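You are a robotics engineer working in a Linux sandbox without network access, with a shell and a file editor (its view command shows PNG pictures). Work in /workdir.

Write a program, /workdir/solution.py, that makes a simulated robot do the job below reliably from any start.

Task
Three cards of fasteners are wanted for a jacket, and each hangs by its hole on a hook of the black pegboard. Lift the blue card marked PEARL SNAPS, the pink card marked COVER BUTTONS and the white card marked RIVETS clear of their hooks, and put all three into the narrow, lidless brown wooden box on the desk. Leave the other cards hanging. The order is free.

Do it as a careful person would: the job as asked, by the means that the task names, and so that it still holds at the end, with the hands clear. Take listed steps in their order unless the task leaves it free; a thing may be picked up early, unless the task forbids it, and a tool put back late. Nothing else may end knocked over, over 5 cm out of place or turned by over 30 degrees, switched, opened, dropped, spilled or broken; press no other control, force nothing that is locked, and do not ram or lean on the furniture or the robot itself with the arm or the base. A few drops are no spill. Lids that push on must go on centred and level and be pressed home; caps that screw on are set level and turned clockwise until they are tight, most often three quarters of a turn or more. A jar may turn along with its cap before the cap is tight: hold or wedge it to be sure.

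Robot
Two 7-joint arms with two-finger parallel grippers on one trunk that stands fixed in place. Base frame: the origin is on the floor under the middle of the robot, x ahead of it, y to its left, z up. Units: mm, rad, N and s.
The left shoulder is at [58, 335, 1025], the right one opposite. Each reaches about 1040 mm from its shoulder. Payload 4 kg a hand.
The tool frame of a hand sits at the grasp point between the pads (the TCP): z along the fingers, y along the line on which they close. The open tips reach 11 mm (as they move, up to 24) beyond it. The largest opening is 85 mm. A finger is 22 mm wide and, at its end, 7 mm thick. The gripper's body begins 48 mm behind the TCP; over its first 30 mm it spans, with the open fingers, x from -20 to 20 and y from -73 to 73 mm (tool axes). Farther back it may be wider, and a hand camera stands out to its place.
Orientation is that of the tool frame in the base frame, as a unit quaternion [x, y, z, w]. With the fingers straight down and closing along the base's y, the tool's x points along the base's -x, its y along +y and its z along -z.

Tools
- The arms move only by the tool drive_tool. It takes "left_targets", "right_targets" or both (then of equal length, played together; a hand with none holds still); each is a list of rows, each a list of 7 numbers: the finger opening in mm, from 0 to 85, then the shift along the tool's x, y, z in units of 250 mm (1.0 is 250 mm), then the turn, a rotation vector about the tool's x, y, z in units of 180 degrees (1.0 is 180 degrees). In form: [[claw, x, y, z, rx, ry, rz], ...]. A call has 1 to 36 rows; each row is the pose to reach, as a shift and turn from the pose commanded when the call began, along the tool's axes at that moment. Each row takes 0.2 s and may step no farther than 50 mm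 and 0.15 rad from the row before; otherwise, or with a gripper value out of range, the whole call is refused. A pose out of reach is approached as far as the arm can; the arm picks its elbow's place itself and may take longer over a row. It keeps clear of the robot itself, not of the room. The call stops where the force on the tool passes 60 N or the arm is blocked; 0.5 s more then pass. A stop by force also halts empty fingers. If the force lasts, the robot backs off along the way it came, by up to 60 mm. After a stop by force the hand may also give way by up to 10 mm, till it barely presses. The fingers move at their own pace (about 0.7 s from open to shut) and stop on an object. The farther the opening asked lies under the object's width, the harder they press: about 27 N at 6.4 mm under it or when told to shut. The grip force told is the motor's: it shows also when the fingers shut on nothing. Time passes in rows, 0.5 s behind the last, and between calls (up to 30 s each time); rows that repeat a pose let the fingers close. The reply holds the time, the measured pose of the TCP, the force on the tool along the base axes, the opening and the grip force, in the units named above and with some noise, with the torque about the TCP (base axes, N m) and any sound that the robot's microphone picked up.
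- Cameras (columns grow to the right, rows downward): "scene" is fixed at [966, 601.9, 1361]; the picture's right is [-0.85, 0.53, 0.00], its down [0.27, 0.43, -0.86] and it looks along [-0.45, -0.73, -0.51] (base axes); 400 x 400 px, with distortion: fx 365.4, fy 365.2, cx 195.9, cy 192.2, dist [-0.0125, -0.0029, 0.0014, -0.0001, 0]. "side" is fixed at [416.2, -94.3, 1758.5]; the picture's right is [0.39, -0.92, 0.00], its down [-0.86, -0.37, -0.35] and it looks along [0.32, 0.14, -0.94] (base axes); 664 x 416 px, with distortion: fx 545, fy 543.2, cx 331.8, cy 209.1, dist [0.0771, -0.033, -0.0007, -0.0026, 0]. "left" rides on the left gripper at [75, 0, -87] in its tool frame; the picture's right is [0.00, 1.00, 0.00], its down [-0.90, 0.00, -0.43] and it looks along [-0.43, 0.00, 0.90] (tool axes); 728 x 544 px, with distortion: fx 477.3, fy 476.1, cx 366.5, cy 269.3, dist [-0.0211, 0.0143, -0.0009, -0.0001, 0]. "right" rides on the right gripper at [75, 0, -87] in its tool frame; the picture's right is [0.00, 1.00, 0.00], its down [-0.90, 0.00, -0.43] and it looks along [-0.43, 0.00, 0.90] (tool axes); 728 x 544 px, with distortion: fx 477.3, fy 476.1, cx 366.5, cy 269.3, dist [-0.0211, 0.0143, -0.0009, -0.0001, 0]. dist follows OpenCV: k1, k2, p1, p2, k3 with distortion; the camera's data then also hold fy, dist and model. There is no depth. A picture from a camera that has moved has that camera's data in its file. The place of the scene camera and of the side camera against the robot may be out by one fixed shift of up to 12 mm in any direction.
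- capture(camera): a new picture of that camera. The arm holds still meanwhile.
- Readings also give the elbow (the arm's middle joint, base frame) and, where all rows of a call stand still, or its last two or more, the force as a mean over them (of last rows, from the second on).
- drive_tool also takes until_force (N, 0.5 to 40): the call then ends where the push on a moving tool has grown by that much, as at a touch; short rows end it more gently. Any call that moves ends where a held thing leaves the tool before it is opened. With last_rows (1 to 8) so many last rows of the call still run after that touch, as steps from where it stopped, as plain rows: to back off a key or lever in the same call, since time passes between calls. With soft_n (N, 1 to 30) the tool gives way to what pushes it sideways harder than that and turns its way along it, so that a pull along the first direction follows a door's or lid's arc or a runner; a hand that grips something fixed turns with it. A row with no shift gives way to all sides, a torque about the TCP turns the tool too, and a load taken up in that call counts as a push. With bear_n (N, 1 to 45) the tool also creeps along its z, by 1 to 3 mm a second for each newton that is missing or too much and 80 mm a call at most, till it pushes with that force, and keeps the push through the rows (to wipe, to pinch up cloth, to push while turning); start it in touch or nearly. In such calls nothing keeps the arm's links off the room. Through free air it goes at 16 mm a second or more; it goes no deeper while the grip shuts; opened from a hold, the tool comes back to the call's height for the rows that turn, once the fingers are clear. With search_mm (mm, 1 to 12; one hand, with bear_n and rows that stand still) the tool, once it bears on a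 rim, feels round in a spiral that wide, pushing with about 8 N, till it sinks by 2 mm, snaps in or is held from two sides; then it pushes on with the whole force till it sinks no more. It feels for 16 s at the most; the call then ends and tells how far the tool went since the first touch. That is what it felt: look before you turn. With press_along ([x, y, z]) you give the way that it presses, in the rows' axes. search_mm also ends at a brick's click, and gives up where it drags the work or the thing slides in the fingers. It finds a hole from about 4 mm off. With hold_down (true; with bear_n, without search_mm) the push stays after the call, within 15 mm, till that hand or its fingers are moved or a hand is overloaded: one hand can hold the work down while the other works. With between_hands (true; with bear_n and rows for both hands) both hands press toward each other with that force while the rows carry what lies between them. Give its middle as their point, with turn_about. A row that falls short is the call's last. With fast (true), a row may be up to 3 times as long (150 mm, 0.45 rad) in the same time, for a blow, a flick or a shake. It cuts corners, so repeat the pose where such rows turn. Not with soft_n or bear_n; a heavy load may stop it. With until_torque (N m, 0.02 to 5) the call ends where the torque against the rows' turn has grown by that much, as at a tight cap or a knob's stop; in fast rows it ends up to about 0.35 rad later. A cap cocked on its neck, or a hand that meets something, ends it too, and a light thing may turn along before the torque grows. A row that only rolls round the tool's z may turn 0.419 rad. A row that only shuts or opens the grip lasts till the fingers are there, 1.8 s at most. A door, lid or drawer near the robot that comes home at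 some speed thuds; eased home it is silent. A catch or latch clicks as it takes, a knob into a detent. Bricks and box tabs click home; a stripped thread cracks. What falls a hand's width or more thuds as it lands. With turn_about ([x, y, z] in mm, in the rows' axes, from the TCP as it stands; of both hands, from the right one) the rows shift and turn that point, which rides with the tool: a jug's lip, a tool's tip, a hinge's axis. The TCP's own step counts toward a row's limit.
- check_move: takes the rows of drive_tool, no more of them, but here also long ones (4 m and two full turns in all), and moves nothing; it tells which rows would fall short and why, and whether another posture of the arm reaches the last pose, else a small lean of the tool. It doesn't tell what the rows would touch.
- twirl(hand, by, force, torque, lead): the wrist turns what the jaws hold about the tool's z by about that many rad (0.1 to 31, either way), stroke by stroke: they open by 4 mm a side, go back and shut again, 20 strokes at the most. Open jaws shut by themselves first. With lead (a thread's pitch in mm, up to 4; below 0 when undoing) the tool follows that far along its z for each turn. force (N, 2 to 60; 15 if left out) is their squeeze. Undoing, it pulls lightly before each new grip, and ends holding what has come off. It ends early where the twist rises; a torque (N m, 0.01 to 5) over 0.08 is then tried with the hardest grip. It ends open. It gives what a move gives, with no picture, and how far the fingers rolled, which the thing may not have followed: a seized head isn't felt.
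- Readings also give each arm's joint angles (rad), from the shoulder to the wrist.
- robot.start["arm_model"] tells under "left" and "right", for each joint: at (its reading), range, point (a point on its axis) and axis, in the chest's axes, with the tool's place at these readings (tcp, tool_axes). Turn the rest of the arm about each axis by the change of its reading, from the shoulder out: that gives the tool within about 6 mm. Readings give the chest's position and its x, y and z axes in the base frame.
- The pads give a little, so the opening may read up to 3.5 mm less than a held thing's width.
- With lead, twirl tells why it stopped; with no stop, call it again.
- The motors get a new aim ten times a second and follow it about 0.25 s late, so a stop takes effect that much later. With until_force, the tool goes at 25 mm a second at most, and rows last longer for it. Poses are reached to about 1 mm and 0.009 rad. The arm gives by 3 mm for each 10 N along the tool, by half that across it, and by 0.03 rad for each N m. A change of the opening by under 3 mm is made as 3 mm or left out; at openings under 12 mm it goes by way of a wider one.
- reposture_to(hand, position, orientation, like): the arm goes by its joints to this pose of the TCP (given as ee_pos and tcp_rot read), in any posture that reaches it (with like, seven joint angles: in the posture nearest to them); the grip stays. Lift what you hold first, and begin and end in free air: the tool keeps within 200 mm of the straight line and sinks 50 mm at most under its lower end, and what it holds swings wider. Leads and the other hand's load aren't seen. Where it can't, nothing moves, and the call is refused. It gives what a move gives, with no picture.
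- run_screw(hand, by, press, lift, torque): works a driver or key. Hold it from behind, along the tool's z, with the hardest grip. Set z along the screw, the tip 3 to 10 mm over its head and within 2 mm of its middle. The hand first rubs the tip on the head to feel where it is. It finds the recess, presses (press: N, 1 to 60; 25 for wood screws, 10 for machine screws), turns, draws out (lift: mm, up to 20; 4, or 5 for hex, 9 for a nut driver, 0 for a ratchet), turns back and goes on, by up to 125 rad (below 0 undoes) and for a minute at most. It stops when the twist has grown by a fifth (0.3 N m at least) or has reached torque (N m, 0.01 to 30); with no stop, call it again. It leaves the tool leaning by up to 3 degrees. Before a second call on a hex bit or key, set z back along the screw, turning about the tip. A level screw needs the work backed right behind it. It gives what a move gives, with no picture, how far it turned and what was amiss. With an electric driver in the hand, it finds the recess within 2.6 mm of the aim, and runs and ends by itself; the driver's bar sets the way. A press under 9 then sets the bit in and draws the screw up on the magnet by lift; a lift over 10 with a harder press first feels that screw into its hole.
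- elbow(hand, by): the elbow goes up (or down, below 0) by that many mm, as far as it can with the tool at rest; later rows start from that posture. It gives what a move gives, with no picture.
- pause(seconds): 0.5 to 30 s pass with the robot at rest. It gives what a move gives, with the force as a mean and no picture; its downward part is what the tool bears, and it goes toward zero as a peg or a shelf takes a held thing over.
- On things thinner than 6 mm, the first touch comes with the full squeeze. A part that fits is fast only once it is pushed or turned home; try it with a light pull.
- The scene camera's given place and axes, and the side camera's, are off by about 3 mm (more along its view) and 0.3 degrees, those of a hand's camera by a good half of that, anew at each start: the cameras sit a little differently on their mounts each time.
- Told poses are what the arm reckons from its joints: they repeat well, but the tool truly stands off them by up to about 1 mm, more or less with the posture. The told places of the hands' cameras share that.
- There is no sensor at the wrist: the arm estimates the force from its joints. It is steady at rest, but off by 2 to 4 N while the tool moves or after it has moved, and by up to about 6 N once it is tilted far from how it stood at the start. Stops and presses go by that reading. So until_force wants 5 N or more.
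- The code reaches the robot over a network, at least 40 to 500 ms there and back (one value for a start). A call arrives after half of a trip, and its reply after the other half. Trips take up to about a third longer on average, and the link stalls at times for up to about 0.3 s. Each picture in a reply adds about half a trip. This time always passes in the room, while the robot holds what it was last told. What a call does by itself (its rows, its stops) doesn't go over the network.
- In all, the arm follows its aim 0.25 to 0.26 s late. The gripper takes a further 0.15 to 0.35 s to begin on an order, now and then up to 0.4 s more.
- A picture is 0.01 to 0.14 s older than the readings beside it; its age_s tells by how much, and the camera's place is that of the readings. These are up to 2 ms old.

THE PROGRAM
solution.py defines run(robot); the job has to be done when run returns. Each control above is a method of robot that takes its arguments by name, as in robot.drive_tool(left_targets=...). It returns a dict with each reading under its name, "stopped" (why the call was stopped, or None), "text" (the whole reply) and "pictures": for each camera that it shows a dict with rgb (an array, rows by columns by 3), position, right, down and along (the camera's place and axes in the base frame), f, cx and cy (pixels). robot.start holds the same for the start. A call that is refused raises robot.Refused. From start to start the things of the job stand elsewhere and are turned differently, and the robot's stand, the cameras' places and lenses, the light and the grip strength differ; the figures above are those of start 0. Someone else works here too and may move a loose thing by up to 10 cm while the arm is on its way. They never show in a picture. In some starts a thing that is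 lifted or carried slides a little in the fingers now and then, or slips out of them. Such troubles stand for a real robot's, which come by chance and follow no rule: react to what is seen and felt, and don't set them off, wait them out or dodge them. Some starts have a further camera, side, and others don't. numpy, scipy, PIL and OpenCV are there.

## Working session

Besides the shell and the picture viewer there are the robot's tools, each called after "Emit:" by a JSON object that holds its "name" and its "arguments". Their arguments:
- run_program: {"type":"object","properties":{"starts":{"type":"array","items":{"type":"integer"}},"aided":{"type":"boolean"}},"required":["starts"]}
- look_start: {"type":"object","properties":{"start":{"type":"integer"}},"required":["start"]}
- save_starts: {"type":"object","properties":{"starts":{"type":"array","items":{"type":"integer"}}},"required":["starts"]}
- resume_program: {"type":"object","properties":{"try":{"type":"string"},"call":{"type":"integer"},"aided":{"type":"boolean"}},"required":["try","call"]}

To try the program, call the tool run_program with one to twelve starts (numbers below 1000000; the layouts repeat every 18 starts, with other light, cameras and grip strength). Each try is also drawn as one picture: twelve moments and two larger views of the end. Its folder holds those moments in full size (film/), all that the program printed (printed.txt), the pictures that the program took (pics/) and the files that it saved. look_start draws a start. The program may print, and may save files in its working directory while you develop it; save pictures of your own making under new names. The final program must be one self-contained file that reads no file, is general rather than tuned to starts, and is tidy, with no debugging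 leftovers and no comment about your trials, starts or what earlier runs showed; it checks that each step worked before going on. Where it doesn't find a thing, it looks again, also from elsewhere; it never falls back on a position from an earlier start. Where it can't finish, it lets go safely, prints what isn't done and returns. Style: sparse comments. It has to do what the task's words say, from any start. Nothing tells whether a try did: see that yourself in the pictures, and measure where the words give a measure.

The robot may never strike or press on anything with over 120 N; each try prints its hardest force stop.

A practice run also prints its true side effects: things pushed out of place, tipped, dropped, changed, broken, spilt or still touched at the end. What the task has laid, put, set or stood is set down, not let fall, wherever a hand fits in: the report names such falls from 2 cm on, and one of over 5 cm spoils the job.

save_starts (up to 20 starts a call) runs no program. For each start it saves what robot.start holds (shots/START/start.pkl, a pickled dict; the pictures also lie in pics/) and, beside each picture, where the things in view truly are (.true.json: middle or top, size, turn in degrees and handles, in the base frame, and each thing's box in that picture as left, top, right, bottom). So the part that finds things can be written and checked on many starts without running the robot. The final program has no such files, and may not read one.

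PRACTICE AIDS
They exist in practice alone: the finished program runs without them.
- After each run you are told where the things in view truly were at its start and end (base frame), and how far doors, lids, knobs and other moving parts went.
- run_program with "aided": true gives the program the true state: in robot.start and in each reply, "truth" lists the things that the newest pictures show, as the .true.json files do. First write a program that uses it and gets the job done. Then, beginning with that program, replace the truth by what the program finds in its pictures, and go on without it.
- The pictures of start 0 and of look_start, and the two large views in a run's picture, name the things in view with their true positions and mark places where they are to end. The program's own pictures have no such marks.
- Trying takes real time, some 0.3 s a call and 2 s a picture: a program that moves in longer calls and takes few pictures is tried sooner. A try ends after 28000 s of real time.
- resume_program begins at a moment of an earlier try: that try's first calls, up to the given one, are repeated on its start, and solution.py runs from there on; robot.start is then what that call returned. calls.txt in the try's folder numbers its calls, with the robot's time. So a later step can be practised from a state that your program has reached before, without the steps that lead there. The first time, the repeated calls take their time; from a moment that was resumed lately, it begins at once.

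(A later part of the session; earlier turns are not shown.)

```bash
cd /workdir; cat src/f_job.py
```

```text
# ---------------------------------------------------------------- taking a card

GRIP_BELOW = 24.0       # a card is pinched at its right edge, this far below its middle
GRIP_DEPTH = 25.0
PITCH_DEG = 32.0
REGRIP_GAP = 20.0


def slanted(R, slant_deg):
    """Tool axes that point down and to the left into a board with axes R, and that way's level part."""
    right, _, out = R.T
    slant, pitch = math.radians(slant_deg), math.radians(PITCH_DEG)
    way = -right * math.cos(slant) - out * math.sin(slant)
    return axes(way * math.cos(pitch) - UP * math.sin(pitch), -UP), way


class Pinch:
    """One finger slips behind a card's edge; the closing fingers then swing the card round on its hook."""

    def __init__(self, board, card, slant_deg):
        out = board.R[:, 2]
        depth = board.to_local(card.p)[2]
        rim = card.to_world([CARD[0], -GRIP_BELOW, -0.8])

        def opened(deg, overlap, behind):
            R, way = slanted(board.R, deg)
            front = R[:, 1] * np.sign(R[:, 1] @ out)
            return Pose(rim + front * (42.5 - behind) + way * overlap - R[:, 2] * tip_reach(85), R)

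        overlap = np.clip((board.to_local(rim)[2] - 15.7) / math.sin(math.radians(slant_deg)), 10, 20)
        self.approach = [opened(slant_deg + 8, -25, 6), opened(slant_deg + 6, 5, 6), opened(slant_deg, overlap, 2)]
        self.standoff = self.approach[0].shifted(board.R @ [-30, 10, 75])

        R, self.way = slanted(board.R, slant_deg - 3)
        self.depth = max(depth + 2, CARD[0] * abs(self.way @ out) + 5)
        swung = Pose(card.p + out * (self.depth - depth), axes(np.cross(UP, self.way), -self.way))
        self.shut = Pose(swung.to_world([CARD[0] - GRIP_DEPTH, -GRIP_BELOW, 0]) - R[:, 2] * tip_reach(3), R)
        self.held = self.shut.inverse() @ swung

    def closing(self, rows):
        parts = np.linspace(0, 1, rows + 1)[1:]
        return [self.approach[-1].blend(self.shut, t) for t in parts], list(85 - 76 * parts)

    def room(self, blocks):
        path, gaps = self.closing(5)
        return min(clearance(carried(hand_balls(gap), pose), blocks)
                   for pose, gap in zip(self.approach + path, [85] * 3 + gaps))


def regrips(card):
    """Pinches on a loose card, the handiest first: the tool's pose, and the card's pose in the tool frame."""
    flips = [np.eye(3)] + [turn(axis, 180) for axis in np.eye(3)]
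    options = itertools.product((32, 15, 48, 64, 80), (20, 14), (0, 25, 45, 52, -25, -45), (1, -1))
    for deg, depth, along, side in options:
        way = turn(UP, side * deg) @ [-1, 0, 0]
        tip = np.array([CARD[0] - depth, side * along, 0])
        if np.any(np.abs(tip - 35 * way) > CARD):
            grip = Pose(tip - way * tip_reach(3), axes(way, np.cross(UP, way)))
            yield from ((Pose(card.p + 3 * UP, card.R @ flip) @ grip, grip.inverse()) for flip in flips)


# ---------------------------------------------------------------- laying a card

@dataclass
class Laying:
    """The card goes in on a long edge, its foot by one wall, and is left to lean on the other."""

    way: int
    side: int
    lean_deg: float
    tilt_deg: float
    along: float

    def card(self, box, level):
        ahead, wall = self.way * box.R[:, 0], self.side * box.R[:, 1]
        R = turn(np.cross(UP, wall), self.lean_deg) @ turn(wall, self.tilt_deg) @ axes(np.cross(UP, ahead), UP)
        foot = (CARD * [[-1, -1, 0], [-1, 1, 0]]) @ R.T
        height = WALL - BOX[2] + level - foot[:, 2].min()
        return Pose(box.p + ahead * self.along + UP * height - wall * (28 + (foot @ wall).min()), R)

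    def poses(self, box, level, held):
        """The tool's poses over the box and in it."""
        down = self.card(box, level) @ held.inverse()
        return down.shifted(UP * (90 - level) + 10 * self.side * box.R[:, 1]), down


LAYINGS = [Laying(*way) for way in itertools.product((1, -1), (1, -1), (20, 26, 32), (0, -7, 7, -14, 14), (0, -12, 12))]


def box_walls(box):
    x, y, z = BOX
    return [block(box, s * np.array(a), s * np.array(b)) for s in (-1, 1)
            for a, b in (([-x, y - WALL, -z], [x, y, z]), ([x - WALL, -y, -z], [x, y, z]))]


# ---------------------------------------------------------------- the job

class Job:
    def __init__(self, robot):
        self.robot = robot
        self.hand, self.watcher = Arm(robot, "right"), Arm(robot, "left")
        self.board = None       # x to the right, y up, z out; its origin level with the top row of hooks
        self.boxes = []         # the poses in which the box has stood
        self.watched = None     # the watcher's view when the box was last measured
        self.tint = None        # of the box's inside at that time
        self.false_alarms = 0   # how often in a row the box, measured again, had not moved
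        self.places = {}        # where each wanted card was last seen hanging
        self.laid = []
        self.lean = None        # the way that the cards in the box lean
        self.standing = []      # what stands on the desk, as measured for a fallen card
        self.blocked = False    # whether a fallen card lies across the box
        for arm in (self.hand, self.watcher):
            if arm.side in robot.start["pictures"] and arm.gap > 84.5:
                arm.mount_errors.append(mount_error(robot.start["pictures"][arm.side], arm.pose))

    @property
    def box(self):
        return self.boxes[-1]

    def look(self, arm):
        reply = self.robot.capture(camera=arm.side)
        note_truth(self, reply)  # DEBUG
        picture = reply["pictures"][arm.side]
        if arm.gap > 84.5 and len(arm.mount_errors) < 3:
            arm.mount_errors.append(mount_error(picture, arm.pose))
        error = np.median(arm.mount_errors or [np.zeros(3)], axis=0)
        return View(picture, arm.pose.R @ error).hide(self.hand.body()).hide(self.watcher.body())

    def held_card(self):
        """Balls that cover the card in the fingers, if there is one."""
        return np.empty((0, 4)) if self.hand.held is None else card_cover(self.hand.pose @ self.hand.held)

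    def fixtures(self, depth=48.0):
        """The pegboard with cards this far out, its hooks and the trays over them."""
        reaches = [(-2000, 1000, depth), (-5, 6, HOOK_LENGTH + 1), (-ROW_PITCH - 5, -ROW_PITCH + 6, HOOK_LENGTH + 1),
                   (46, 225, 85)]
        return [block(self.board, [-2000, low, -500], [2000, high, out]) for low, high, out in reaches]

    def surroundings(self):
        return self.fixtures() + self.standing + [block(self.watcher.pose, [-60, -75, -330], [105, 75, 15])]

    def ways(self, goal):
        """What the hand must avoid on its way to goal, and places that the wrist may go by."""
        hand, out = self.hand, self.board.R[:, 2]
        desk = block(Pose(np.zeros(3), np.eye(3)), [-2000, -2000, 0], [2000, 2000, DESK_HEIGHT + 2 * BOX[2]])
        middle = (hand.wrist_of(hand.aim) + hand.wrist_of(goal)) / 2
        near, far = hand.shoulder + [220, 0, 430], hand.shoulder + [350, 200, 370]
        hubs = [[middle + 100 * out], [middle + 100 * UP], [middle + 170 * out + 80 * UP], [near], [far], [near, far]]
        return self.surroundings() + [desk], hubs

    def reaches(self, goal):
        return self.hand.route(goal, *self.ways(goal)) is not None

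    def go(self, goal):
        hand = self.hand
        if hand.twisted() and hand.travel(hand.rest(), *self.ways(hand.rest())):
            hand.untwist()
        if not hand.travel(goal, *self.ways(goal)):
            raise Trouble("the hand did not get where it should")

    def look_from(self, pose):
        self.go(pose)
        return self.look(self.hand)

    # ---- finding things

    def survey(self):
        """Finds the pegboard with the watcher, draws the hand back from it, and finds the box."""
        watcher = self.watcher
        watcher.move(watcher.aim.shifted(UP * max(0.0, DESK_HEIGHT + 430 - watcher.aim.p[2])))
        for yaw, eye in itertools.product((-68, -40, -90, -10), ([480, 35, 265], [400, -100, 300])):
            eye = watcher.shoulder + eye
            if not watcher.travel(aiming(eye, eye + turn(UP, yaw) @ [1, 0, -0.93], UP), [], []):
                continue
            view = self.look(watcher)
            cards = find_cards(view)
            if len(cards) >= 3:
                break
        else:
            raise Trouble("the pegboard was not found")
        R = upright(np.median([card.R[:, 2] for card in cards], axis=0))
        top = max(cards, key=lambda card: card.p[2])
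        depth = np.mean([(card.p - top.p) @ R[:, 2] for card in cards]) - 42
        self.board = Pose(top.p + R @ [0, HOLE_UP - 4, depth], R)
        self.places = {title_of(view, card, 0.3): card for card in cards}
        trace("survey", len(cards), list(self.places), self.board.p, R[:, 2])  # DEBUG

        hand = self.hand
        short = 220 - self.board.to_local(hand.aim.p)[2]
        hand.move(hand.aim.shifted(R[:, 2] * max(0.0, short)), gap=85)
        ray = view.eye.R[:, 2]
        ahead = Pose(view.eye.p + ray * (DESK_HEIGHT + BOX[2] - view.eye.p[2]) / ray[2], np.eye(3))
        box, score = find_box(view, ahead, 280)
        trace("box guess", box.p, score)  # DEBUG
        self.measure_box(box if score > 0.4 else ahead, likely=score > 0.4)

    def overhead(self, spot, rise):
        """Where the hand sees a spot on the desk from above, and past a held card."""
        out, back = self.board.R[:, 2], unit((self.hand.shoulder - spot) * [1, 1, 0])
        eye = spot + 120 * back + rise * UP
        eye += out * max(0.0, 190 - self.board.to_local(eye)[2])
        aside = np.cross(UP, back) * math.copysign(0 if self.hand.held is None else 120, np.cross(back, UP) @ out)
        return aiming(eye, spot + 50 * back + aside, -back)

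    def look_down(self, spot, rise):
        """The watcher's view and the hand's of a spot on the desk."""
        self.go(self.overhead(spot, rise))
        post = aiming((self.watcher.aim @ HAND_CAMERA).p, spot + 70 * UP, UP)
        if self.watcher.aim.apart(post)[1] > 0.12:
            self.watcher.travel(post, [], [])
        return [self.look(arm).hide(self.held_card()) for arm in (self.watcher, self.hand)]

    def measure_box(self, near, likely=True):
        """Looks for the box from above, at near if that is likely and then around it, till two looks agree."""
        looks = [(near, True)] * int(likely) + [(near.shifted(self.board.R[:, 0] * x), False) for x in (0, 180, -150)]
        for _ in range(9):
            if not looks:
                break
            guess, close = looks.pop(0)
            try:
                watched, view = self.look_down(guess.p, 360 if close else 480)
            except Trouble:
                continue
            box, score = find_box(view, guess, 130 if close else 240)
            trace("box", close, box.p, score, box_error(self, box))  # DEBUG
            agreed = close and box_moved(box, guess) < 25
            if agreed and score > 0.5:
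                stood = self.boxes and box_moved(box, self.box) < 20 and box_unmoved(self.watched, watched, self.box)
                if not stood:
                    self.boxes.append(box)
                self.watched, self.tint = watched, tint_inside(view, self.box)
                return
            if not agreed and score > 0.42:
                looks.insert(0, (box, True))
        raise Trouble("the wooden box was not found")

    def face(self, title):
        """Looks along the pegboard till the card is read; gives that view, the card and all cards in it."""
        known = [card.p for name, card in self.places.items() if name] or [self.board.to_world([0, -HOLE_UP, 40])]
        spots = [np.mean(known, axis=0) + self.board.R @ [HOOK_PITCH * i, -ROW_PITCH * row, 0]
                 for row in (0, 0.5) for i in (1, 0, 2.5, -1.5)]
        tried = 0
        while spots:
            own = title in self.places and tried < 2
            spot = self.places[title].p + self.board.R @ [-40 * tried, 0, 0] if own else spots.pop(0)
            tried += own
            try:
                view = self.look_from(aiming(spot + self.board.R @ [60, 10, 290], spot + 40 * UP, -UP))
            except Trouble:
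                continue
            cards = find_cards(view)
            read = {title_of(view, card, 0.5): card for card in cards}
            trace("face", title, len(cards), list(read))  # DEBUG
            self.places.update(read)
            if title in read and abs((read[title].p - spot) @ self.board.R[:, 0]) < 70:
                return view, read[title], cards
        raise Trouble("it was not found on the pegboard")

    def measure(self, title):
        """Measures the card and the board behind it from two sides; gives the card and its neighbours."""
        front, card, cards = self.face(title)
        others = [other for other in cards if other is not card]
        R = slanted(self.board.R, 58)[0] @ HAND_CAMERA.R
        slant = self.look_from(Pose(card.p - 235 * R[:, 2], R) @ HAND_CAMERA.inverse())
        card = fit_hanging([slant, front], card, (2, 1.5, 1, 0.5, 0.25))
        if min(support(view, card_outline, card, 0.25, 2)[0] for view in (front, slant)) < 0.75:
            raise Trouble("two looks at the card did not agree")
        plane = board_behind([front, slant], card, self.board.R)
        trace("card", card.p, rotvec(self.board.R.T @ card.R) * 57.3, plane and plane.to_local(card.p), plane and plane.R[:, 2], card_error(self, card, plane))  # DEBUG
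        if plane is not None:
            self.board = Pose(plane.p + UP * (self.board.p[2] - plane.p[2]), plane.R)
        if abs(card.p[2] + HOLE_UP - self.board.p[2]) < 20:
            self.board.p[2] = card.p[2] + HOLE_UP
        return card, others

    # ---- taking a card

    def plan_pinch(self, card, others):
        """The flattest slant that keeps the hand off the board and off the other cards."""
        blocks = self.fixtures(0.0)[::3] + [block(other, -CARD - 1, CARD + 1) for other in others]
        hook = self.board.to_local(card.p)[0]
        blocks += [block(self.board, [hook + x - 2, y - 3, 0], [hook + x + 2, y + 5, HOOK_LENGTH])
                   for x in (0, HOOK_PITCH) for y in (0, -ROW_PITCH)]
        pinches = [Pinch(self.board, card, deg) for deg in range(38, 58, 2)]
        rooms = [min(pinch.room(blocks), 5.5) for pinch in pinches]
        trace("pinch", 38 + 2 * np.argmax(rooms), np.array(rooms))  # DEBUG
        if max(rooms) < 0:
            raise Trouble("there is no room for the fingers beside it")
        return pinches[int(np.argmax(rooms))]

    def fetch(self, title):
        """Pinches the card and draws it off its hook; if that fails, leaves it hanging."""
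        hand = self.hand
        hand.fingers(85)
        pinch = self.plan_pinch(*self.measure(title))
        self.go(pinch.standoff)
        if not (hand.move(pinch.approach[0], mm=20) and hand.move(*pinch.approach[1:], mm=8, rad=0.04)):
            hand.move(pinch.approach[0], pinch.standoff, mm=10)
            raise Trouble("the fingers met something beside it")
        path, gaps = pinch.closing(18)
        if hand.play(path + path[-1:], gaps + gaps[-1:]) and hand.fingers(0) and hand.holds():
            out, start = self.board.R[:, 2], hand.aim
            free = start.shifted(out * (HOOK_LENGTH + 13 - pinch.depth) + 3.5 * UP)
            if hand.move(start.shifted(3 * out + 1.5 * UP), free, mm=4) and hand.holds():
                hand.held = pinch.held
                hand.move(free.shifted(self.board.R @ [-30, 0, 58]), mm=30)
                return
            hand.move(start, mm=4, until_force=10)
        hand.fingers(14)
        clear = hand.aim.shifted(-45 * pinch.way)
        hand.move(clear, clear.shifted(70 * self.board.R[:, 2]), mm=8)
        raise Trouble("it did not come off its hook")

    # ---- laying a card

    def level(self, laying):
        """How high over the box's floor the card's foot is let go."""
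        crossing = self.lean is not None and laying.side * self.box.R[:, 1] @ self.lean < 0
        return 4 + 3.5 * len(self.laid) + 28 * crossing

    def poses(self, laying):
        return laying.poses(self.box, self.level(laying), self.hand.held)

    def clutter(self):
        """Where other things may stand on the desk: beyond the box, as seen from the pegboard."""
        begin = self.board.to_local(self.box.p)[2] + np.abs(self.board.R[:, 2] @ self.box.R) @ BOX + 15
        return [block(self.board, [-2000, -2000, begin], [2000, DESK_HEIGHT + 140 - self.board.p[2], 2000])]

    def cost(self, laying):
        """Low for a steep, level card let go near the floor, with room for the hand and the joints."""
        hand, (above, down) = self.hand, self.poses(laying)
        slack, room = np.min(list(hand.rehearse([above, down], self.surroundings())), axis=0)
        balls = carried(hand_balls(12), down)
        inner, outer = clearance(balls, box_walls(self.box)), clearance(balls, self.clutter())
        if slack < 0.05 or room < 5 or inner < 3:
            return math.inf
        awkward = laying.lean_deg + 0.22 * laying.tilt_deg ** 2 + 0.4 * abs(laying.along) + 2 * self.level(laying)
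        tight = 60 * max(0, 0.4 - slack) + max(0, 25 - room) + 2 * max(0, 7 - inner) + 0.5 * max(0, 10 - outer)
        return awkward + tight + 3 * hand.aim.apart(above)[1]

    def best_laying(self, shunned=()):
        """The best way to lay the held card that the arm can reach, or None."""
        costs = np.array([self.cost(laying) + 30 * shunned.count(laying) for laying in LAYINGS])
        best = [LAYINGS[i] for i in np.argsort(costs)[:12] if math.isfinite(costs[i])]
        return next((laying for laying in best if self.reaches(self.poses(laying)[0])), None)

    def come_over_box(self, shunned=()):
        laying = self.best_laying(shunned)
        if laying is None:
            raise Trouble("the hand can't reach into the box")
        trace("laying", laying, self.cost(laying))  # DEBUG
        self.go(self.poses(laying)[0])
        return laying

    def box_stands(self, view):
        """Whether the watcher's view shows the box where it was, unless it has twice been wrong about that."""
        return self.false_alarms > 1 or box_unmoved(self.watched, view.hide(self.held_card()), self.box)

    def watch(self):
        """The watcher sees how the card sits in the fingers, and whether the box still stands where it did."""
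        hand = self.hand
        hand.check_hold()
        view = self.look(self.watcher)
        card = hand.pose @ hand.held
        if abs(card.R[:, 2] @ unit(card.p - view.eye.p)) > 0.35:
            held = fit_held(view, hand.pose, hand.held)
            trace("held", held and held.p, held and rotvec(hand.held.R.T @ held.R) * 57.3, held_error(self, held))  # DEBUG
            hand.held = held or hand.held
        return self.box_stands(view)

    def lower(self, laying):
        """Lowers the card and lets it go; if it is stopped near the rim or the box has moved, lifts it again."""
        hand, (above, down) = self.hand, self.poses(laying)
        hand.move(above, down.blend(above, 0.12), down, mm=5, until_force=8)
        # A card that has turned in the fingers meets the floor early, with one corner.
        deep = hand.pose.p[2] - down.p[2] < max(12, BOX[2] - self.level(laying))
        if not (hand.holds() and deep and self.box_stands(self.look(self.watcher))):
            hand.move(above, mm=12)
            hand.check_hold()
            return False
        self.lean = laying.side * self.box.R[:, 1]
        self.let_go()
        return True

    def let_go(self):
        hand = self.hand
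        upward = (hand.aim @ hand.held).R[:, 0]
        hand.held = None
        hand.fingers(12)
        hand.move(hand.aim.shifted(35 * upward), mm=4)
        hand.move(hand.aim.shifted(25 * upward + 30 * UP), mm=25)

    def show(self):
        """Holds the card high over the box, with its face to the watcher; False if the arm can't."""
        out = max(0.0, 190 - self.board.to_local(self.box.p)[2])
        shown = Pose(self.box.p + self.board.R @ [10, 235, out], slanted(self.board.R, 45)[0])
        return self.hand.travel(shown, *self.ways(shown))

    def lay(self):
        """Lays the held card in the box, which is measured again if in doubt."""
        self.false_alarms = 0
        stands, shunned = self.watch(), []
        for _ in range(5):
            if not stands:
                before = self.box
                self.measure_box(before)
                self.false_alarms += 1
                if box_moved(before, self.box) > 10:
                    self.false_alarms, shunned = 0, []
            laying = self.come_over_box(shunned)
            stands = self.watch()
            if stands:
                if self.lower(laying):
                    return
                shunned.append(laying)
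                self.show()
                stands = self.watch() and len(shunned) < 2
        raise Trouble("it did not go into the box")

    def set_down(self):
        """Gives a card up where the box stands or stood, which is clear of other things."""
        hand = self.hand
        for box in self.boxes[::-1]:
            self.boxes.append(box)
            try:
                down = self.poses(self.come_over_box())[1]
            except Trouble:
                continue
            hand.move(down, mm=5, until_force=8)
            return self.let_go()
        if self.show() and not hand.move(hand.aim.shifted(UP * (DESK_HEIGHT - hand.aim.p[2])), mm=5, until_force=8):
            return self.let_go()
        raise Trouble("there is no place to set the card down")

    # ---- picking up a fallen card

    def find_fallen(self, title):
        """Looks down from three places, and then from higher up; gives the card's pose, or None, and the desk."""
        x, y, _ = self.board.to_local(self.box.p)
        for rise in (340, 450):
            poses = [self.overhead(self.board.to_world([x + aside, y, out]), rise)
                     for aside, out in ((0, 130), (-130, 220), (0, 330))]
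            views = [self.look_from(pose) for pose in poses if self.reaches(pose)]
            if len(views) > 1:
                desk = Desk(views, self.board, self.box)
                card, score = desk.find_card(WANTED[title])
                trace("fallen", len(views), score, card and self.board.to_local(card.p), card and card.R[:, 2], fallen_error(self, card))  # DEBUG
                if score > 0.4:
                    return card, desk
        return None, None

    def can_follow(self, path, blocks):
        found = self.hand.rehearse(steps(path[0], path, 25, 0.3), blocks)
        return all(slack > 0.08 and room > 3 for slack, room in found) and self.reaches(path[0])

    def can_lay(self, held):
        self.hand.held = held
        laying = self.best_laying()
        self.hand.held = None
        return laying is not None

    def plan_regrip(self, card, blocks):
        """The way in to the roomiest pinch on a loose card and the card's pose in the tool frame, or None."""
        balls = hand_balls(REGRIP_GAP)
        rooms = [(min(clearance(carried(balls, tool), blocks), 6), tool, held) for tool, held in regrips(card)]
        for room, tool, held in sorted(rooms, key=lambda option: -option[0]):
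            back = tool.shifted(-45 * tool.R[:, 2])
            path = [back.shifted(UP * max(20, DESK_HEIGHT + 200 - back.p[2])), back, tool]
            if room > 3 and self.can_follow(path, blocks) and self.can_lay(held):
                return path, held
        return None

    def plan_slide(self, card, desk, blocks):
        """The tool's way over and onto a flat card, and with it to a place at the desk's edge that allows a pinch."""
        away = unit((card.p - self.hand.shoulder) * [1, 1, 0])
        options = itertools.product((0, -25, 25), (0.45, 0.6, 0.8), (0, -25), (135, 90, 270))
        tools = [Pose(desk.top.R @ [-12, aside, 14], axes(turn(UP, yaw) @ away * lean - UP, turn(UP, roll) @ away))
                 for aside, lean, yaw, roll in options]
        for track in desk.tracks(card, [block(self.box, -BOX, BOX)] + self.fixtures(0.0) + self.standing):
            paths = ([Pose(pose.p + tool.p - tool.R[:, 2] * tip_reach(0), tool.R) for pose in track] for tool in tools)
            paths = ([path[0].shifted(130 * UP), *path] for path in paths)
            path = next((path for path in paths if self.can_follow(path, blocks)), None)
            trace("slide", path is not None, [self.board.to_local(pose.p)[::2] for pose in track])  # DEBUG
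            if path and self.plan_regrip(track[-1], blocks):
                return path
        raise Trouble("it has fallen where it can't be slid to the desk's edge")

    def slide(self, path):
        """Presses the shut finger tips lightly on the card and draws it along the desk."""
        hand, (above, over, *onward) = self.hand, path
        self.go(above)
        hand.fingers(0)
        if hand.move(over, mm=15, until_force=12) and not hand.move(over.shifted(-20 * UP), mm=2, until_force=6):
            track = [hand.aim] * 3 + [hand.aim.shifted((pose.p - over.p) * [1, 1, 0]) for pose in onward]
            hand.move(*track, mm=10, bear_n=10, press_along=(-UP @ over.R).tolist())
        hand.move(hand.aim.shifted(15 * UP), hand.aim.shifted(140 * UP), mm=20)

    def retrieve(self, title):
        """Pinches a card that has fallen beside the box or onto it; one that lies flat is slid to the edge first."""
        hand = self.hand
        hand.fingers(85)
        for _ in range(3):
            card, desk = self.find_fallen(title)
            if card is None:
                return
            place = self.box.to_local(card.p)
            inside, flat = np.all(np.abs(place) < BOX - 15), card.p[2] < DESK_HEIGHT + 12
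            self.blocked = not inside and not flat and np.all(np.abs(place[:2]) < BOX[:2])
            if inside:
                self.lean = -card.R[:, 2] * np.sign(card.R[2, 2])
                return
            if flat:
                card = Pose(card.p + UP * (DESK_HEIGHT + CARD[2] - card.p[2]), axes(UP, card.R[:, 0]))
            self.standing = [desk.standing(card)]
            blocks = [desk.slab(), block(self.box, -BOX, BOX)] + self.surroundings()
            hand.fingers(REGRIP_GAP)
            plan = self.plan_regrip(card, blocks)
            trace("regrip", plan and plan[1].inverse().p, plan and plan[1].inverse().R[:, 2], desk.edge, self.board.to_local(self.standing[0][0].p)[2] - self.standing[0][1][1])  # DEBUG
            if plan:
                return self.regrip(*plan)
            if not flat:
                break
            self.slide(self.plan_slide(card, desk, blocks))
            hand.fingers(85)
            self.measure_box(self.box)
        raise Trouble("it has fallen where it can't be picked up")

    def regrip(self, path, held):
        hand, start, (above, back, tool) = self.hand, self.hand.aim, path
        self.go(above)
        if hand.move(back, tool, mm=5, until_force=10) and hand.fingers(0) and hand.holds():
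            hand.held, self.blocked = held, False
            hand.move(hand.aim.shifted(20 * UP), mm=5)
            hand.move(hand.aim.shifted(UP * (DESK_HEIGHT + 200 - hand.aim.p[2])), mm=25)
            if self.best_laying() is None:
                self.go(start)
            return
        hand.fingers(REGRIP_GAP)
        hand.move(*([back] if hand.aim.apart(tool)[0] < 45 else []), above, mm=12)
        raise Trouble("it has fallen, and the fingers missed it")

    # ---- the whole

    def bring(self, title):
        """Takes one card to the box, from its hook or from where it has fallen, till it is seen lying there."""
        hand, tint, hanging, self.standing = self.hand, self.tint, True, []
        trouble = "it is not seen in the box or on the desk"
        for attempt in range(6):
            try:
                if hand.held is None and hanging and attempt < 4:
                    self.fetch(title)
                    hanging = False
                    self.show()
                elif hand.held is None:
                    self.retrieve(title)
                if hand.held is not None:
                    self.lay()
                hand.fingers(85)
                self.measure_box(self.box)
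                trace("inside", title, tint, self.tint)  # DEBUG
                if np.linalg.norm(self.tint - tint) > 0.1 and not self.blocked:
                    self.laid.append(title)
                    return
            except (Trouble, self.robot.Refused) as error:
                trace("bring trouble", error)  # DEBUG
                trouble = error
                if not hand.holds():
                    hand.held = None
        print(f"{title}: {trouble}")
        if hand.held is not None:
            self.set_down()
        if self.blocked:
            raise Trouble("a card lies across the box, so the others are left hanging")

    def work(self):
        self.survey()
        for title in WANTED:
            self.bring(title)


def run(robot):
    job = Job(robot)
    try:
        job.work()
    except (Trouble, robot.Refused) as error:
        print(f"Stopped: {error}")
    missing = [title for title in WANTED if title not in job.laid]
    print(f"Not in the box: {', '.join(missing)}" if missing else "All three cards are in the box.")
```

```bash
cd /workdir; cat src/a_head.py src/b_robot.py src/c_see.py
```

```text
"""Takes three cards off a pegboard by their faces and lays them in a wooden box.

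The right hand does the work. The left hand holds its camera over the desk and watches.
Units are mm and rad; names that end in _deg, and arguments of turn(), are degrees.
"""
import itertools
import math
from dataclasses import dataclass

import cv2
import numpy as np
from scipy.optimize import least_squares
from scipy.spatial.transform import Rotation

WANTED = {"PEARL SNAPS": "blue", "COVER BUTTONS": "pink", "RIVETS": "white"}

CARD = np.array([37.5, 65.0, 1.5])      # half sizes: across, up, through
HOLE_UP = 50.0                          # from a card's middle to the hook it hangs on
HOOK_LENGTH, HOOK_PITCH, ROW_PITCH = 60.0, 140.0, 160.0
BOX = np.array([95.0, 42.5, 33.5])      # half sizes
WALL = 8.0
DESK_HEIGHT = 760.0
UP = np.array([0.0, 0.0, 1.0])


class Trouble(Exception):
    """A step did not work."""


# ---------------------------------------------------------------- geometry

def unit(v):
    v = np.asarray(v, float)
    return v / np.linalg.norm(v)


def turn(axis, deg):
    return Rotation.from_rotvec(unit(axis) * math.radians(deg)).as_matrix()


def rotvec(R):
    return Rotation.from_matrix(R).as_rotvec()


def axes(z, x_hint):
    z = unit(z)
    x = unit(x_hint - z * np.dot(x_hint, z))
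    return np.column_stack([x, np.cross(z, x), z])


def wrap(a):
    return (a + math.pi) % (2 * math.pi) - math.pi


@dataclass
class Pose:
    p: np.ndarray
    R: np.ndarray

    def __matmul__(self, other):
        return Pose(self.p + self.R @ other.p, self.R @ other.R)

    def inverse(self):
        return Pose(-self.R.T @ self.p, self.R.T)

    def shifted(self, by):
        return Pose(self.p + by, self.R)

    def to_world(self, points):
        return np.asarray(points, float) @ self.R.T + self.p

    def to_local(self, points):
        return (np.asarray(points, float) - self.p) @ self.R

    def blend(self, other, t):
        part = Rotation.from_rotvec(rotvec(self.R.T @ other.R) * t).as_matrix()
        return Pose(self.p + (other.p - self.p) * t, self.R @ part)

    def apart(self, other):
        return np.linalg.norm(other.p - self.p), np.linalg.norm(rotvec(self.R.T @ other.R))


def steps(start, poses, mm, rad):
    out = []
    for pose in poses:
        far, angle = start.apart(pose)
        n = max(1, math.ceil(far / mm), math.ceil(angle / rad))
        out += [start.blend(pose, i / n) for i in range(1, n + 1)]
        start = pose
    return out


HAND_CAMERA = Pose(np.array([75.0, 0.0, -87.0]), axes([-0.431, 0, 0.9025], np.array([0.0, 1, 0])))


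def aiming(eye, target, top):
    """The tool pose that puts its camera at eye, facing target, with top upward in the picture."""
    along = unit(np.asarray(target, float) - eye)
    return Pose(np.asarray(eye, float), axes(along, np.cross(along, top))) @ HAND_CAMERA.inverse()


# ---------------------------------------------------------------- the robot

def tip_reach(gap):
    """How far the finger tips stand beyond the TCP at this opening."""
    return math.sqrt(57.5 ** 2 - (gap / 2 - 5.7) ** 2) - 32.9


def beads(a, b, radius, step=8.0):
    a, b = np.array(a, float), np.array(b, float)
    n = int(np.linalg.norm(b - a) / step) + 2
    return np.column_stack([np.linspace(a, b, n), np.full(n, radius)])


def hand_balls(gap):
    """The gripper, its camera and the wrist as balls (x, y, z, radius) in the tool frame."""
    h, tip, t = gap / 2, tip_reach(gap), gap / 85
    knuckle = (55.5 + 6.6 * math.sin(t * math.pi / 2), -64 - 24 * t)
    parts = [beads([0, -20, -72], [0, 20, -72], 20), beads([0, 0, -118], [0, 0, -310], 39, 16),
             beads([81, 0, -99], [81, 0, -100], 21), beads([40, 0, -122], [70, 0, -105], 7)]
    for s in (-1, 1):
        for x in (-7.5, 7.5):
            joint, outer = [x, s * (h + 25), tip - 50], [x, s * knuckle[0], knuckle[1]]
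            parts += [beads([x, s * (h + 3.5), tip - 3.5], [x, s * (h + 3.5), tip - 34], 3.6, 6),
                      beads([x, s * (h + 8.5), tip - 10], [x, s * (h + 8.5), tip - 34], 3.6, 6),
                      beads([x, s * (h + 7.5), tip - 41], joint, 7, 6), beads(joint, outer, 7, 6),
                      beads(outer, [x, s * 31, -86], 8),
                      beads([1.75 * x, s * (h + 7.5), tip - 44], [1.75 * x, s * 13, -77], 6.5)]
        parts += [beads([-43, 7 * s, -90], [-43, 7 * s, -110], 15),
                  beads([58 + 10 * s, -35, -151], [58 + 10 * s, 35, -151], 15, 14)]
    return np.vstack(parts)


def card_balls(pose):
    corners = CARD * [[-1, -1, 0], [1, -1, 0], [1, 1, 0], [-1, 1, 0]]
    return carried(np.vstack([beads(corners[i - 1], corners[i], 1.5, 12) for i in range(4)]), pose)


def card_cover(pose):
    strips = [beads([x, -CARD[1], 0], [x, CARD[1], 0], 7) for x in np.linspace(-CARD[0], CARD[0], 9)]
    return carried(np.vstack(strips), pose)


def carried(balls, pose):
    return np.column_stack([pose.to_world(balls[:, :3]), balls[:, 3]])


def block(frame, corner, opposite):
    a, b = np.array(corner, float), np.array(opposite, float)
    return Pose(frame.to_world((a + b) / 2), frame.R), np.abs(b - a) / 2


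def clearance(balls, blocks):
    least = 500.0
    for pose, half in blocks:
        d = np.abs(pose.to_local(balls[:, :3])) - half
        far = np.linalg.norm(np.maximum(d, 0), axis=1) + np.minimum(d.max(axis=1), 0)
        least = min(least, (far - balls[:, 3]).min())
    return least


class Arm:
    """One arm: its readings, its postures and its moves."""

    SWIVEL = 0.25   # the elbow's lean from straight up, outward

    def __init__(self, robot, side):
        self.robot, self.side = robot, side
        start = robot.start
        model = start["arm_model"][side]
        points = np.array(model["point"]) + start["chest position"]
        self.shoulder = np.array([points[0][0], points[0][1], points[1][2]])
        self.upper = np.linalg.norm(points[3] - points[1])
        self.fore = np.linalg.norm(points[5] - points[3])
        self.wrist = np.linalg.norm(np.array(model["tcp"]) - model["point"][5])
        self.limits = np.array(model["range"], float)
        self.limits[[3, 5], 0] = 0.3, 0.1
        self.mirror = m = 1 if side == "left" else -1
        self.signs = np.array([-m, 1, m, 1, m, 1, m])
        self.held = None        # a pinched card's pose in the tool frame
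        self.mount_errors = []
        self.read(start)
        self.aim, self.opening = self.pose, min(85.0, self.gap)

    def read(self, reply):
        def value(name):
            return np.array(reply[f"{self.side}_{name}"], float)
        self.pose = Pose(value("ee_pos"), Rotation.from_quat(value("tcp_rot")).as_matrix())
        self.gap, self.grip = float(value("finger_gap")), float(value("finger_force"))
        self.joints, self.elbow = value("joint angles"), value("elbow")
        self.force = value("ft_force")  # DEBUG

    def wrist_of(self, pose):
        return pose.p - self.wrist * pose.R[:, 2]

    def reach(self, wrist, swivel):
        """The first four joint angles, the elbow and the forearm's axes for a place of the wrist."""
        far = np.clip(np.linalg.norm(wrist - self.shoulder), self.upper - self.fore + 1, self.upper + self.fore - 1)
        along = (self.upper ** 2 - self.fore ** 2 + far ** 2) / (2 * far)
        out = math.sqrt(self.upper ** 2 - along ** 2)
        ring = axes(wrist - self.shoulder, UP)
        arm = ring @ [out * math.cos(swivel), -self.mirror * out * math.sin(swivel), along]
        R, angles = np.eye(3), []
        for link in (arm, far * ring[:, 2] - arm):
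            x, y, z = R.T @ link
            pair = [math.atan2(y, x), math.atan2(math.hypot(x, y), z)]
            if not angles and x < 0:
                pair = [wrap(pair[0] + math.pi), -pair[1]]
            R = R @ Rotation.from_euler("ZY", pair).as_matrix()
            angles += pair
        return angles * self.signs[:4], self.shoulder + arm, R

    def posture(self, pose):
        """The joint angles and the elbow for a tool pose."""
        angles, elbow, R = self.reach(self.wrist_of(pose), self.SWIVEL)
        last = Rotation.from_matrix(R.T @ pose.R * [-1, -1, 1]).as_euler("ZYZ")
        return np.append(angles, last * self.signs[4:]), elbow

    def tool_at(self, wrist, swivel, angles):
        """The tool's pose for a place of the wrist and the last three joint angles."""
        R = self.reach(wrist, swivel)[2] @ Rotation.from_euler("ZYZ", angles * self.signs[4:]).as_matrix() * [-1, -1, 1]
        return Pose(wrist + self.wrist * R[:, 2], R)

    def swivel(self):
        x, y, _ = (self.elbow - self.shoulder) @ axes(self.wrist_of(self.pose) - self.shoulder, UP)
        return math.atan2(-self.mirror * y, x)

    def rehearse(self, path, blocks, joints=7):
        """At each pose, how far so many joints stay from their ends and from straight, and the clearance."""
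        hand = hand_balls(self.opening)
        if self.held is not None:
            hand = np.vstack([hand, card_balls(self.held)])
        for pose in path:
            angles, elbow = self.posture(pose)
            slack = np.minimum(angles - self.limits[:, 0], self.limits[:, 1] - angles)
            arm = [beads(self.shoulder, elbow, 60, 50), beads(elbow, self.wrist_of(pose), 55, 50)]
            yield slack[:joints].min(), clearance(np.vstack([carried(hand, pose), *arm]), blocks)

    def rows(self, path, gaps):
        back = self.aim.inverse()
        moves = [back @ pose for pose in path]
        return [[float(gap), *map(float, m.p / 250), *map(float, rotvec(m.R) / math.pi)]
                for m, gap in zip(moves, gaps)]

    def play(self, path, gaps, **options):
        """Drives through the rows; False if the arm was stopped or fell short."""
        while path:
            n = 1
            while n < min(36, len(path)) and self.aim.apart(path[n])[1] < 2.8:
                n += 1
            reply = self.robot.drive_tool(**{f"{self.side}_targets": self.rows(path[:n], gaps[:n])}, **options)
            self.read(reply)
            self.aim, self.opening = path[n - 1], gaps[n - 1]
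            far, angle = self.pose.apart(self.aim)
            trace(self.side, reply["t"], self.pose.p, "off %.1f %.3f" % (far, angle), self.joints, "sw %.2f" % self.swivel(), self.force, self.gap, self.grip, reply["stopped"] or "")  # DEBUG
            if reply["stopped"] or "out of reach" in reply["text"] or far > 8 or angle > 0.08:
                trace(reply["text"].splitlines()[-1])  # DEBUG
                self.aim = self.pose
                return False
            path, gaps = path[n:], gaps[n:]
        return True

    def move(self, *poses, mm=40.0, rad=0.13, gap=None, **options):
        path = steps(self.aim, poses, mm, rad)
        return self.play(path, [self.opening if gap is None else gap] * len(path), **options)

    def fingers(self, gap):
        return self.move(self.aim, gap=gap)

    def routes(self, goal, hubs):
        """Paths to goal on which the wrist goes straight or by way of hubs, while its three joints turn evenly."""
        turned = np.array([[self.swivel(), *self.joints[4:]], [self.SWIVEL, *self.posture(goal)[0][4:]]])
        ways = [([], 0, 1)] + [(via, *span) for via in hubs for span in ((0, 1), (0.3, 1), (0, 0.7))]
        for via, begin, end in ways:
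            corners = np.array([self.wrist_of(self.pose), *via, self.wrist_of(goal)])
            legs = np.cumsum([0.0, *(np.linalg.norm(np.diff(corners, axis=0), axis=1) + 1e-3)])

            def at(t):
                swivel, *angles = (np.interp(t, (begin, end), ends) for ends in turned.T)
                return self.tool_at(np.array([np.interp(t * legs[-1], legs, c) for c in corners.T]), swivel, angles)

            rough = np.linspace(0, 1, 11)
            rows = np.cumsum([0] + [max(at(a).apart(at(b)) / np.array([42, 0.125])) for a, b in zip(rough, rough[1:])])
            times = np.interp(np.linspace(0, rows[-1], math.ceil(rows[-1]) + 1)[1:-1], rows, rough)
            yield steps(self.aim, [*map(at, times), goal], 48, 0.145)

    def route(self, goal, blocks, hubs):
        """A path to goal that the joints allow and that keeps clear of blocks, or None."""
        (slack0, room0), (slack1, room1) = self.rehearse([self.aim, goal], blocks)
        if slack1 < 0.02 or room1 < 4:
            return None
        need_slack = min(0.15, slack0 - 0.05, slack1 - 0.05)
        for path in self.routes(goal, hubs):
            for pose, (slack, room) in zip(path, self.rehearse(path, blocks, 4)):
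                need_room = min(30, room0 - 3 + 0.1 * pose.apart(self.aim)[0], room1 - 3 + 0.1 * pose.apart(goal)[0])
                if slack < need_slack or room < need_room:
                    break
            else:
                return path
        return None

    def travel(self, goal, blocks, hubs):
        """Goes to goal in short legs, and after each raises the elbow if it has swung aside."""
        path = self.route(goal, blocks, hubs)
        if path is None:
            return False
        for leg in np.array_split(path, math.ceil(len(path) / 8)):
            if not self.play(list(leg), [self.opening] * len(leg)):
                return False
            if blocks and not -0.15 < self.swivel() < self.SWIVEL:
                self.read(self.robot.elbow(hand=self.side, by=100))
                trace("elbow", self.side, self.swivel(), self.joints, self.pose.apart(self.aim))  # DEBUG
        far, angle = self.pose.apart(goal)
        if far > 2 or angle > 0.02:
            self.aim = self.pose
            return self.move(goal)
        return True

    def twisted(self):
        """Whether the shoulder stands half round, where its first joint soon runs out of range."""
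        return abs(self.joints[0]) > 1.6

    def rest(self):
        """A pose before the trunk with the upper arm nearly upright, so that the shoulder can turn in place."""
        ahead = turn(UP, -35 * self.mirror) @ [self.fore + 40, 0, self.upper]
        return self.tool_at(self.shoulder + ahead, 0, np.array([0, math.pi / 2, 0]))

    def untwist(self):
        self.read(self.robot.reposture_to(hand=self.side, position=self.aim.p.tolist(),
                                          orientation=Rotation.from_matrix(self.aim.R).as_quat().tolist(),
                                          like=self.posture(self.aim)[0].tolist()))
        trace("untwisted", self.side, self.swivel(), self.joints, self.posture(self.aim)[0], self.pose.apart(self.aim))  # DEBUG
        self.aim = self.pose

    def holds(self):
        return 1.2 < self.gap < 7 and self.grip > 8

    def check_hold(self):
        if not self.holds():
            raise Trouble("it slipped out of the fingers")

    def body(self):
        """The hand and the forearm as balls, where they are now."""
        forearm = beads(self.elbow, self.wrist_of(self.pose), 55, 25)
        return np.vstack([carried(hand_balls(min(85.0, self.gap)), self.pose), forearm])


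# ---------------------------------------------------------------- pictures

class View:
    """A picture with its camera. Colours are in hundreds of levels, and NaN where nothing is seen."""

    def __init__(self, picture, shift=0.0):
        self.rgb = np.asarray(picture["rgb"], np.uint8)
        self.eye = Pose(np.array(picture["position"], float) + shift,
                        np.column_stack([picture["right"], picture["down"], picture["along"]]).astype(float))
        self.focal = np.array([picture["f"], picture.get("fy", picture["f"])], float)
        self.centre = np.array([picture["cx"], picture["cy"]], float)
        self.dist = np.array(picture.get("dist", np.zeros(5)), float)
        self.hidden = np.zeros(self.rgb.shape[:2], np.uint8)
        self.image = cv2.GaussianBlur(self.rgb / np.float32(100), (0, 0), 0.7)

    def hide(self, balls):
        """Masks what these balls cover."""
        local = self.eye.to_local(balls[:, :3])
        seen = (local[:, 2] > balls[:, 3] + 25) & (np.abs(local[:, :2]).max(axis=1) < 1.5 * local[:, 2])
        for (x, y), r in zip(self.project(balls[seen, :3]), (balls[seen, 3] + 1.5) * self.focal[0] / local[seen, 2]):
            cv2.circle(self.hidden, (int(x), int(y)), int(r) + 2, 1, -1)
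        self.image[self.hidden > 0] = np.nan
        return self

    def project(self, points):
        local = self.eye.to_local(points)
        flat = np.clip(local[..., :2] / np.maximum(local[..., 2:], 1), -1.6, 1.6)
        x, y = flat[..., 0], flat[..., 1]
        k1, k2, p1, p2, k3 = self.dist
        r = np.minimum(x * x + y * y, 1.2)
        grow = 1 + r * (k1 + r * (k2 + r * k3))
        bent = [x * grow + 2 * p1 * x * y + p2 * (r + 2 * x * x), y * grow + p1 * (r + 2 * y * y) + 2 * p2 * x * y]
        return np.stack(bent, axis=-1) * self.focal + self.centre

    def ray(self, pixel):
        return unit(self.eye.R @ [*((pixel - self.centre) / self.focal), 1.0])

    def pixel_size(self, point):
        return self.eye.to_local(point)[2] / self.focal[0]

    def sample(self, points):
        grid = self.project(points).reshape(len(points), -1, 2).astype(np.float32)
        return cv2.remap(self.image, grid, None, cv2.INTER_LINEAR, borderValue=(math.nan,) * 3).reshape(points.shape)

    def flatten(self, plane, half, step):
        """What lies in the x-y plane of a pose; columns run along its x and rows along its y."""
        x, y = np.meshgrid(*(np.arange(-round(h / step), round(h / step) + 1) * step for h in half))
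        return self.sample(plane.to_world(np.dstack([x, y, 0 * x])))


def edge(a, b, across, pieces, sign=0):
    """An edge as short pieces: (points, the way across, +1 if that way is darker or 0 if unknown)."""
    points = np.linspace(a, b, 5 * pieces).reshape(pieces, 5, 3)
    return [(piece, np.array(across, float), sign) for piece in points]


def edge_strength(view, edges, places, turns, blur):
    """For each placing of the edges, how sharp a step the picture shows at each piece."""
    points, across, signs = (np.array(part) for part in zip(*edges))
    reach = max(blur, 0.8 * view.pixel_size(places[0] + turns[0] @ points.mean(axis=(0, 1))))
    sides = np.array([points + k * reach * across[:, None] for k in (-1, 1, -2.5, 2.5)])
    world = (sides.reshape(-1, 3) @ turns.transpose(0, 2, 1) + places[:, None]).reshape(-1, *sides.shape)
    colours = view.sample(world)
    step = (colours[:, 0] - colours[:, 1] - 0.3 * (colours[:, 2] - colours[:, 3])).mean(axis=2)
    return np.where(signs, np.maximum(step.mean(axis=2), 0), np.sqrt((step ** 2).mean(axis=2)))


def fit(views, outline, pose, moves, sizes, knee=0.6):
    """Shifts and turns a pose until its outline lies on the edges in the views.

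    outline(eye) lists the edges seen from eye, in the thing's own axes. Each of moves is a shift and a
    turn (base axes) that displaces the outline by about 1 mm; sizes are the search steps, coarse to fine.
    Edges much stronger than knee all count alike.
    """
    span = {1: 12, 2: 8, 3: 3, 4: 2}[len(moves)]
    grid = np.array(sorted(itertools.product(range(-span, span + 1), repeat=len(moves)), key=np.linalg.norm))
    for size in sizes:
        tries = size * grid @ np.array(moves, float)
        places, turns = pose.p + tries[:, :3], Rotation.from_rotvec(tries[:, 3:]).as_matrix() @ pose.R
        score = 0
        for view in views:
            strength = edge_strength(view, outline(pose.to_local(view.eye.p)), places, turns, 0.7 * size)
            strength = np.where(np.isnan(strength), strength[0], strength)[:, ~np.isnan(strength[0])]
            score += (strength / (strength + knee)).sum(axis=1)
        best = int(np.argmax(score))
        pose = Pose(places[best], turns[best])
    return pose


def support(view, outline, pose, least, blur=1.2):
    """The share of the outline's visible pieces that show a step of at least this strength, and their number."""
    strength = edge_strength(view, outline(pose.to_local(view.eye.p)), pose.p[None], pose.R[None], blur)[0]
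    seen = strength[~np.isnan(strength)]
    return (seen > least).sum() / max(1, len(seen)), len(seen)


def likeness(views, plane, half, step, darker=math.inf):
    """How alike two views show the fine pattern of a plane, up to 1; only of its parts darker than that."""
    grains = []
    for view in views:
        grey = view.flatten(plane, half, step).mean(axis=2)
        level = np.log(grey + 0.1)
        grain = cv2.GaussianBlur(level, (5, 5), 1) - cv2.GaussianBlur(level, (13, 13), 3)
        unfit = cv2.dilate((~(grey < darker)).astype(np.uint8), np.ones((13, 13), np.uint8))
        grains.append(np.where(unfit, np.nan, np.clip(grain, -0.06, 0.06)))
    both = ~np.isnan(grains[0] + grains[1])
    return np.corrcoef(grains[0][both], grains[1][both])[0, 1] if both.mean() > 0.05 and both.sum() > 250 else -1.0


def shift(direction):
    return [*direction, 0, 0, 0]


def spin(axis, radius):
    return [0, 0, 0, *(np.asarray(axis) / radius)]
```

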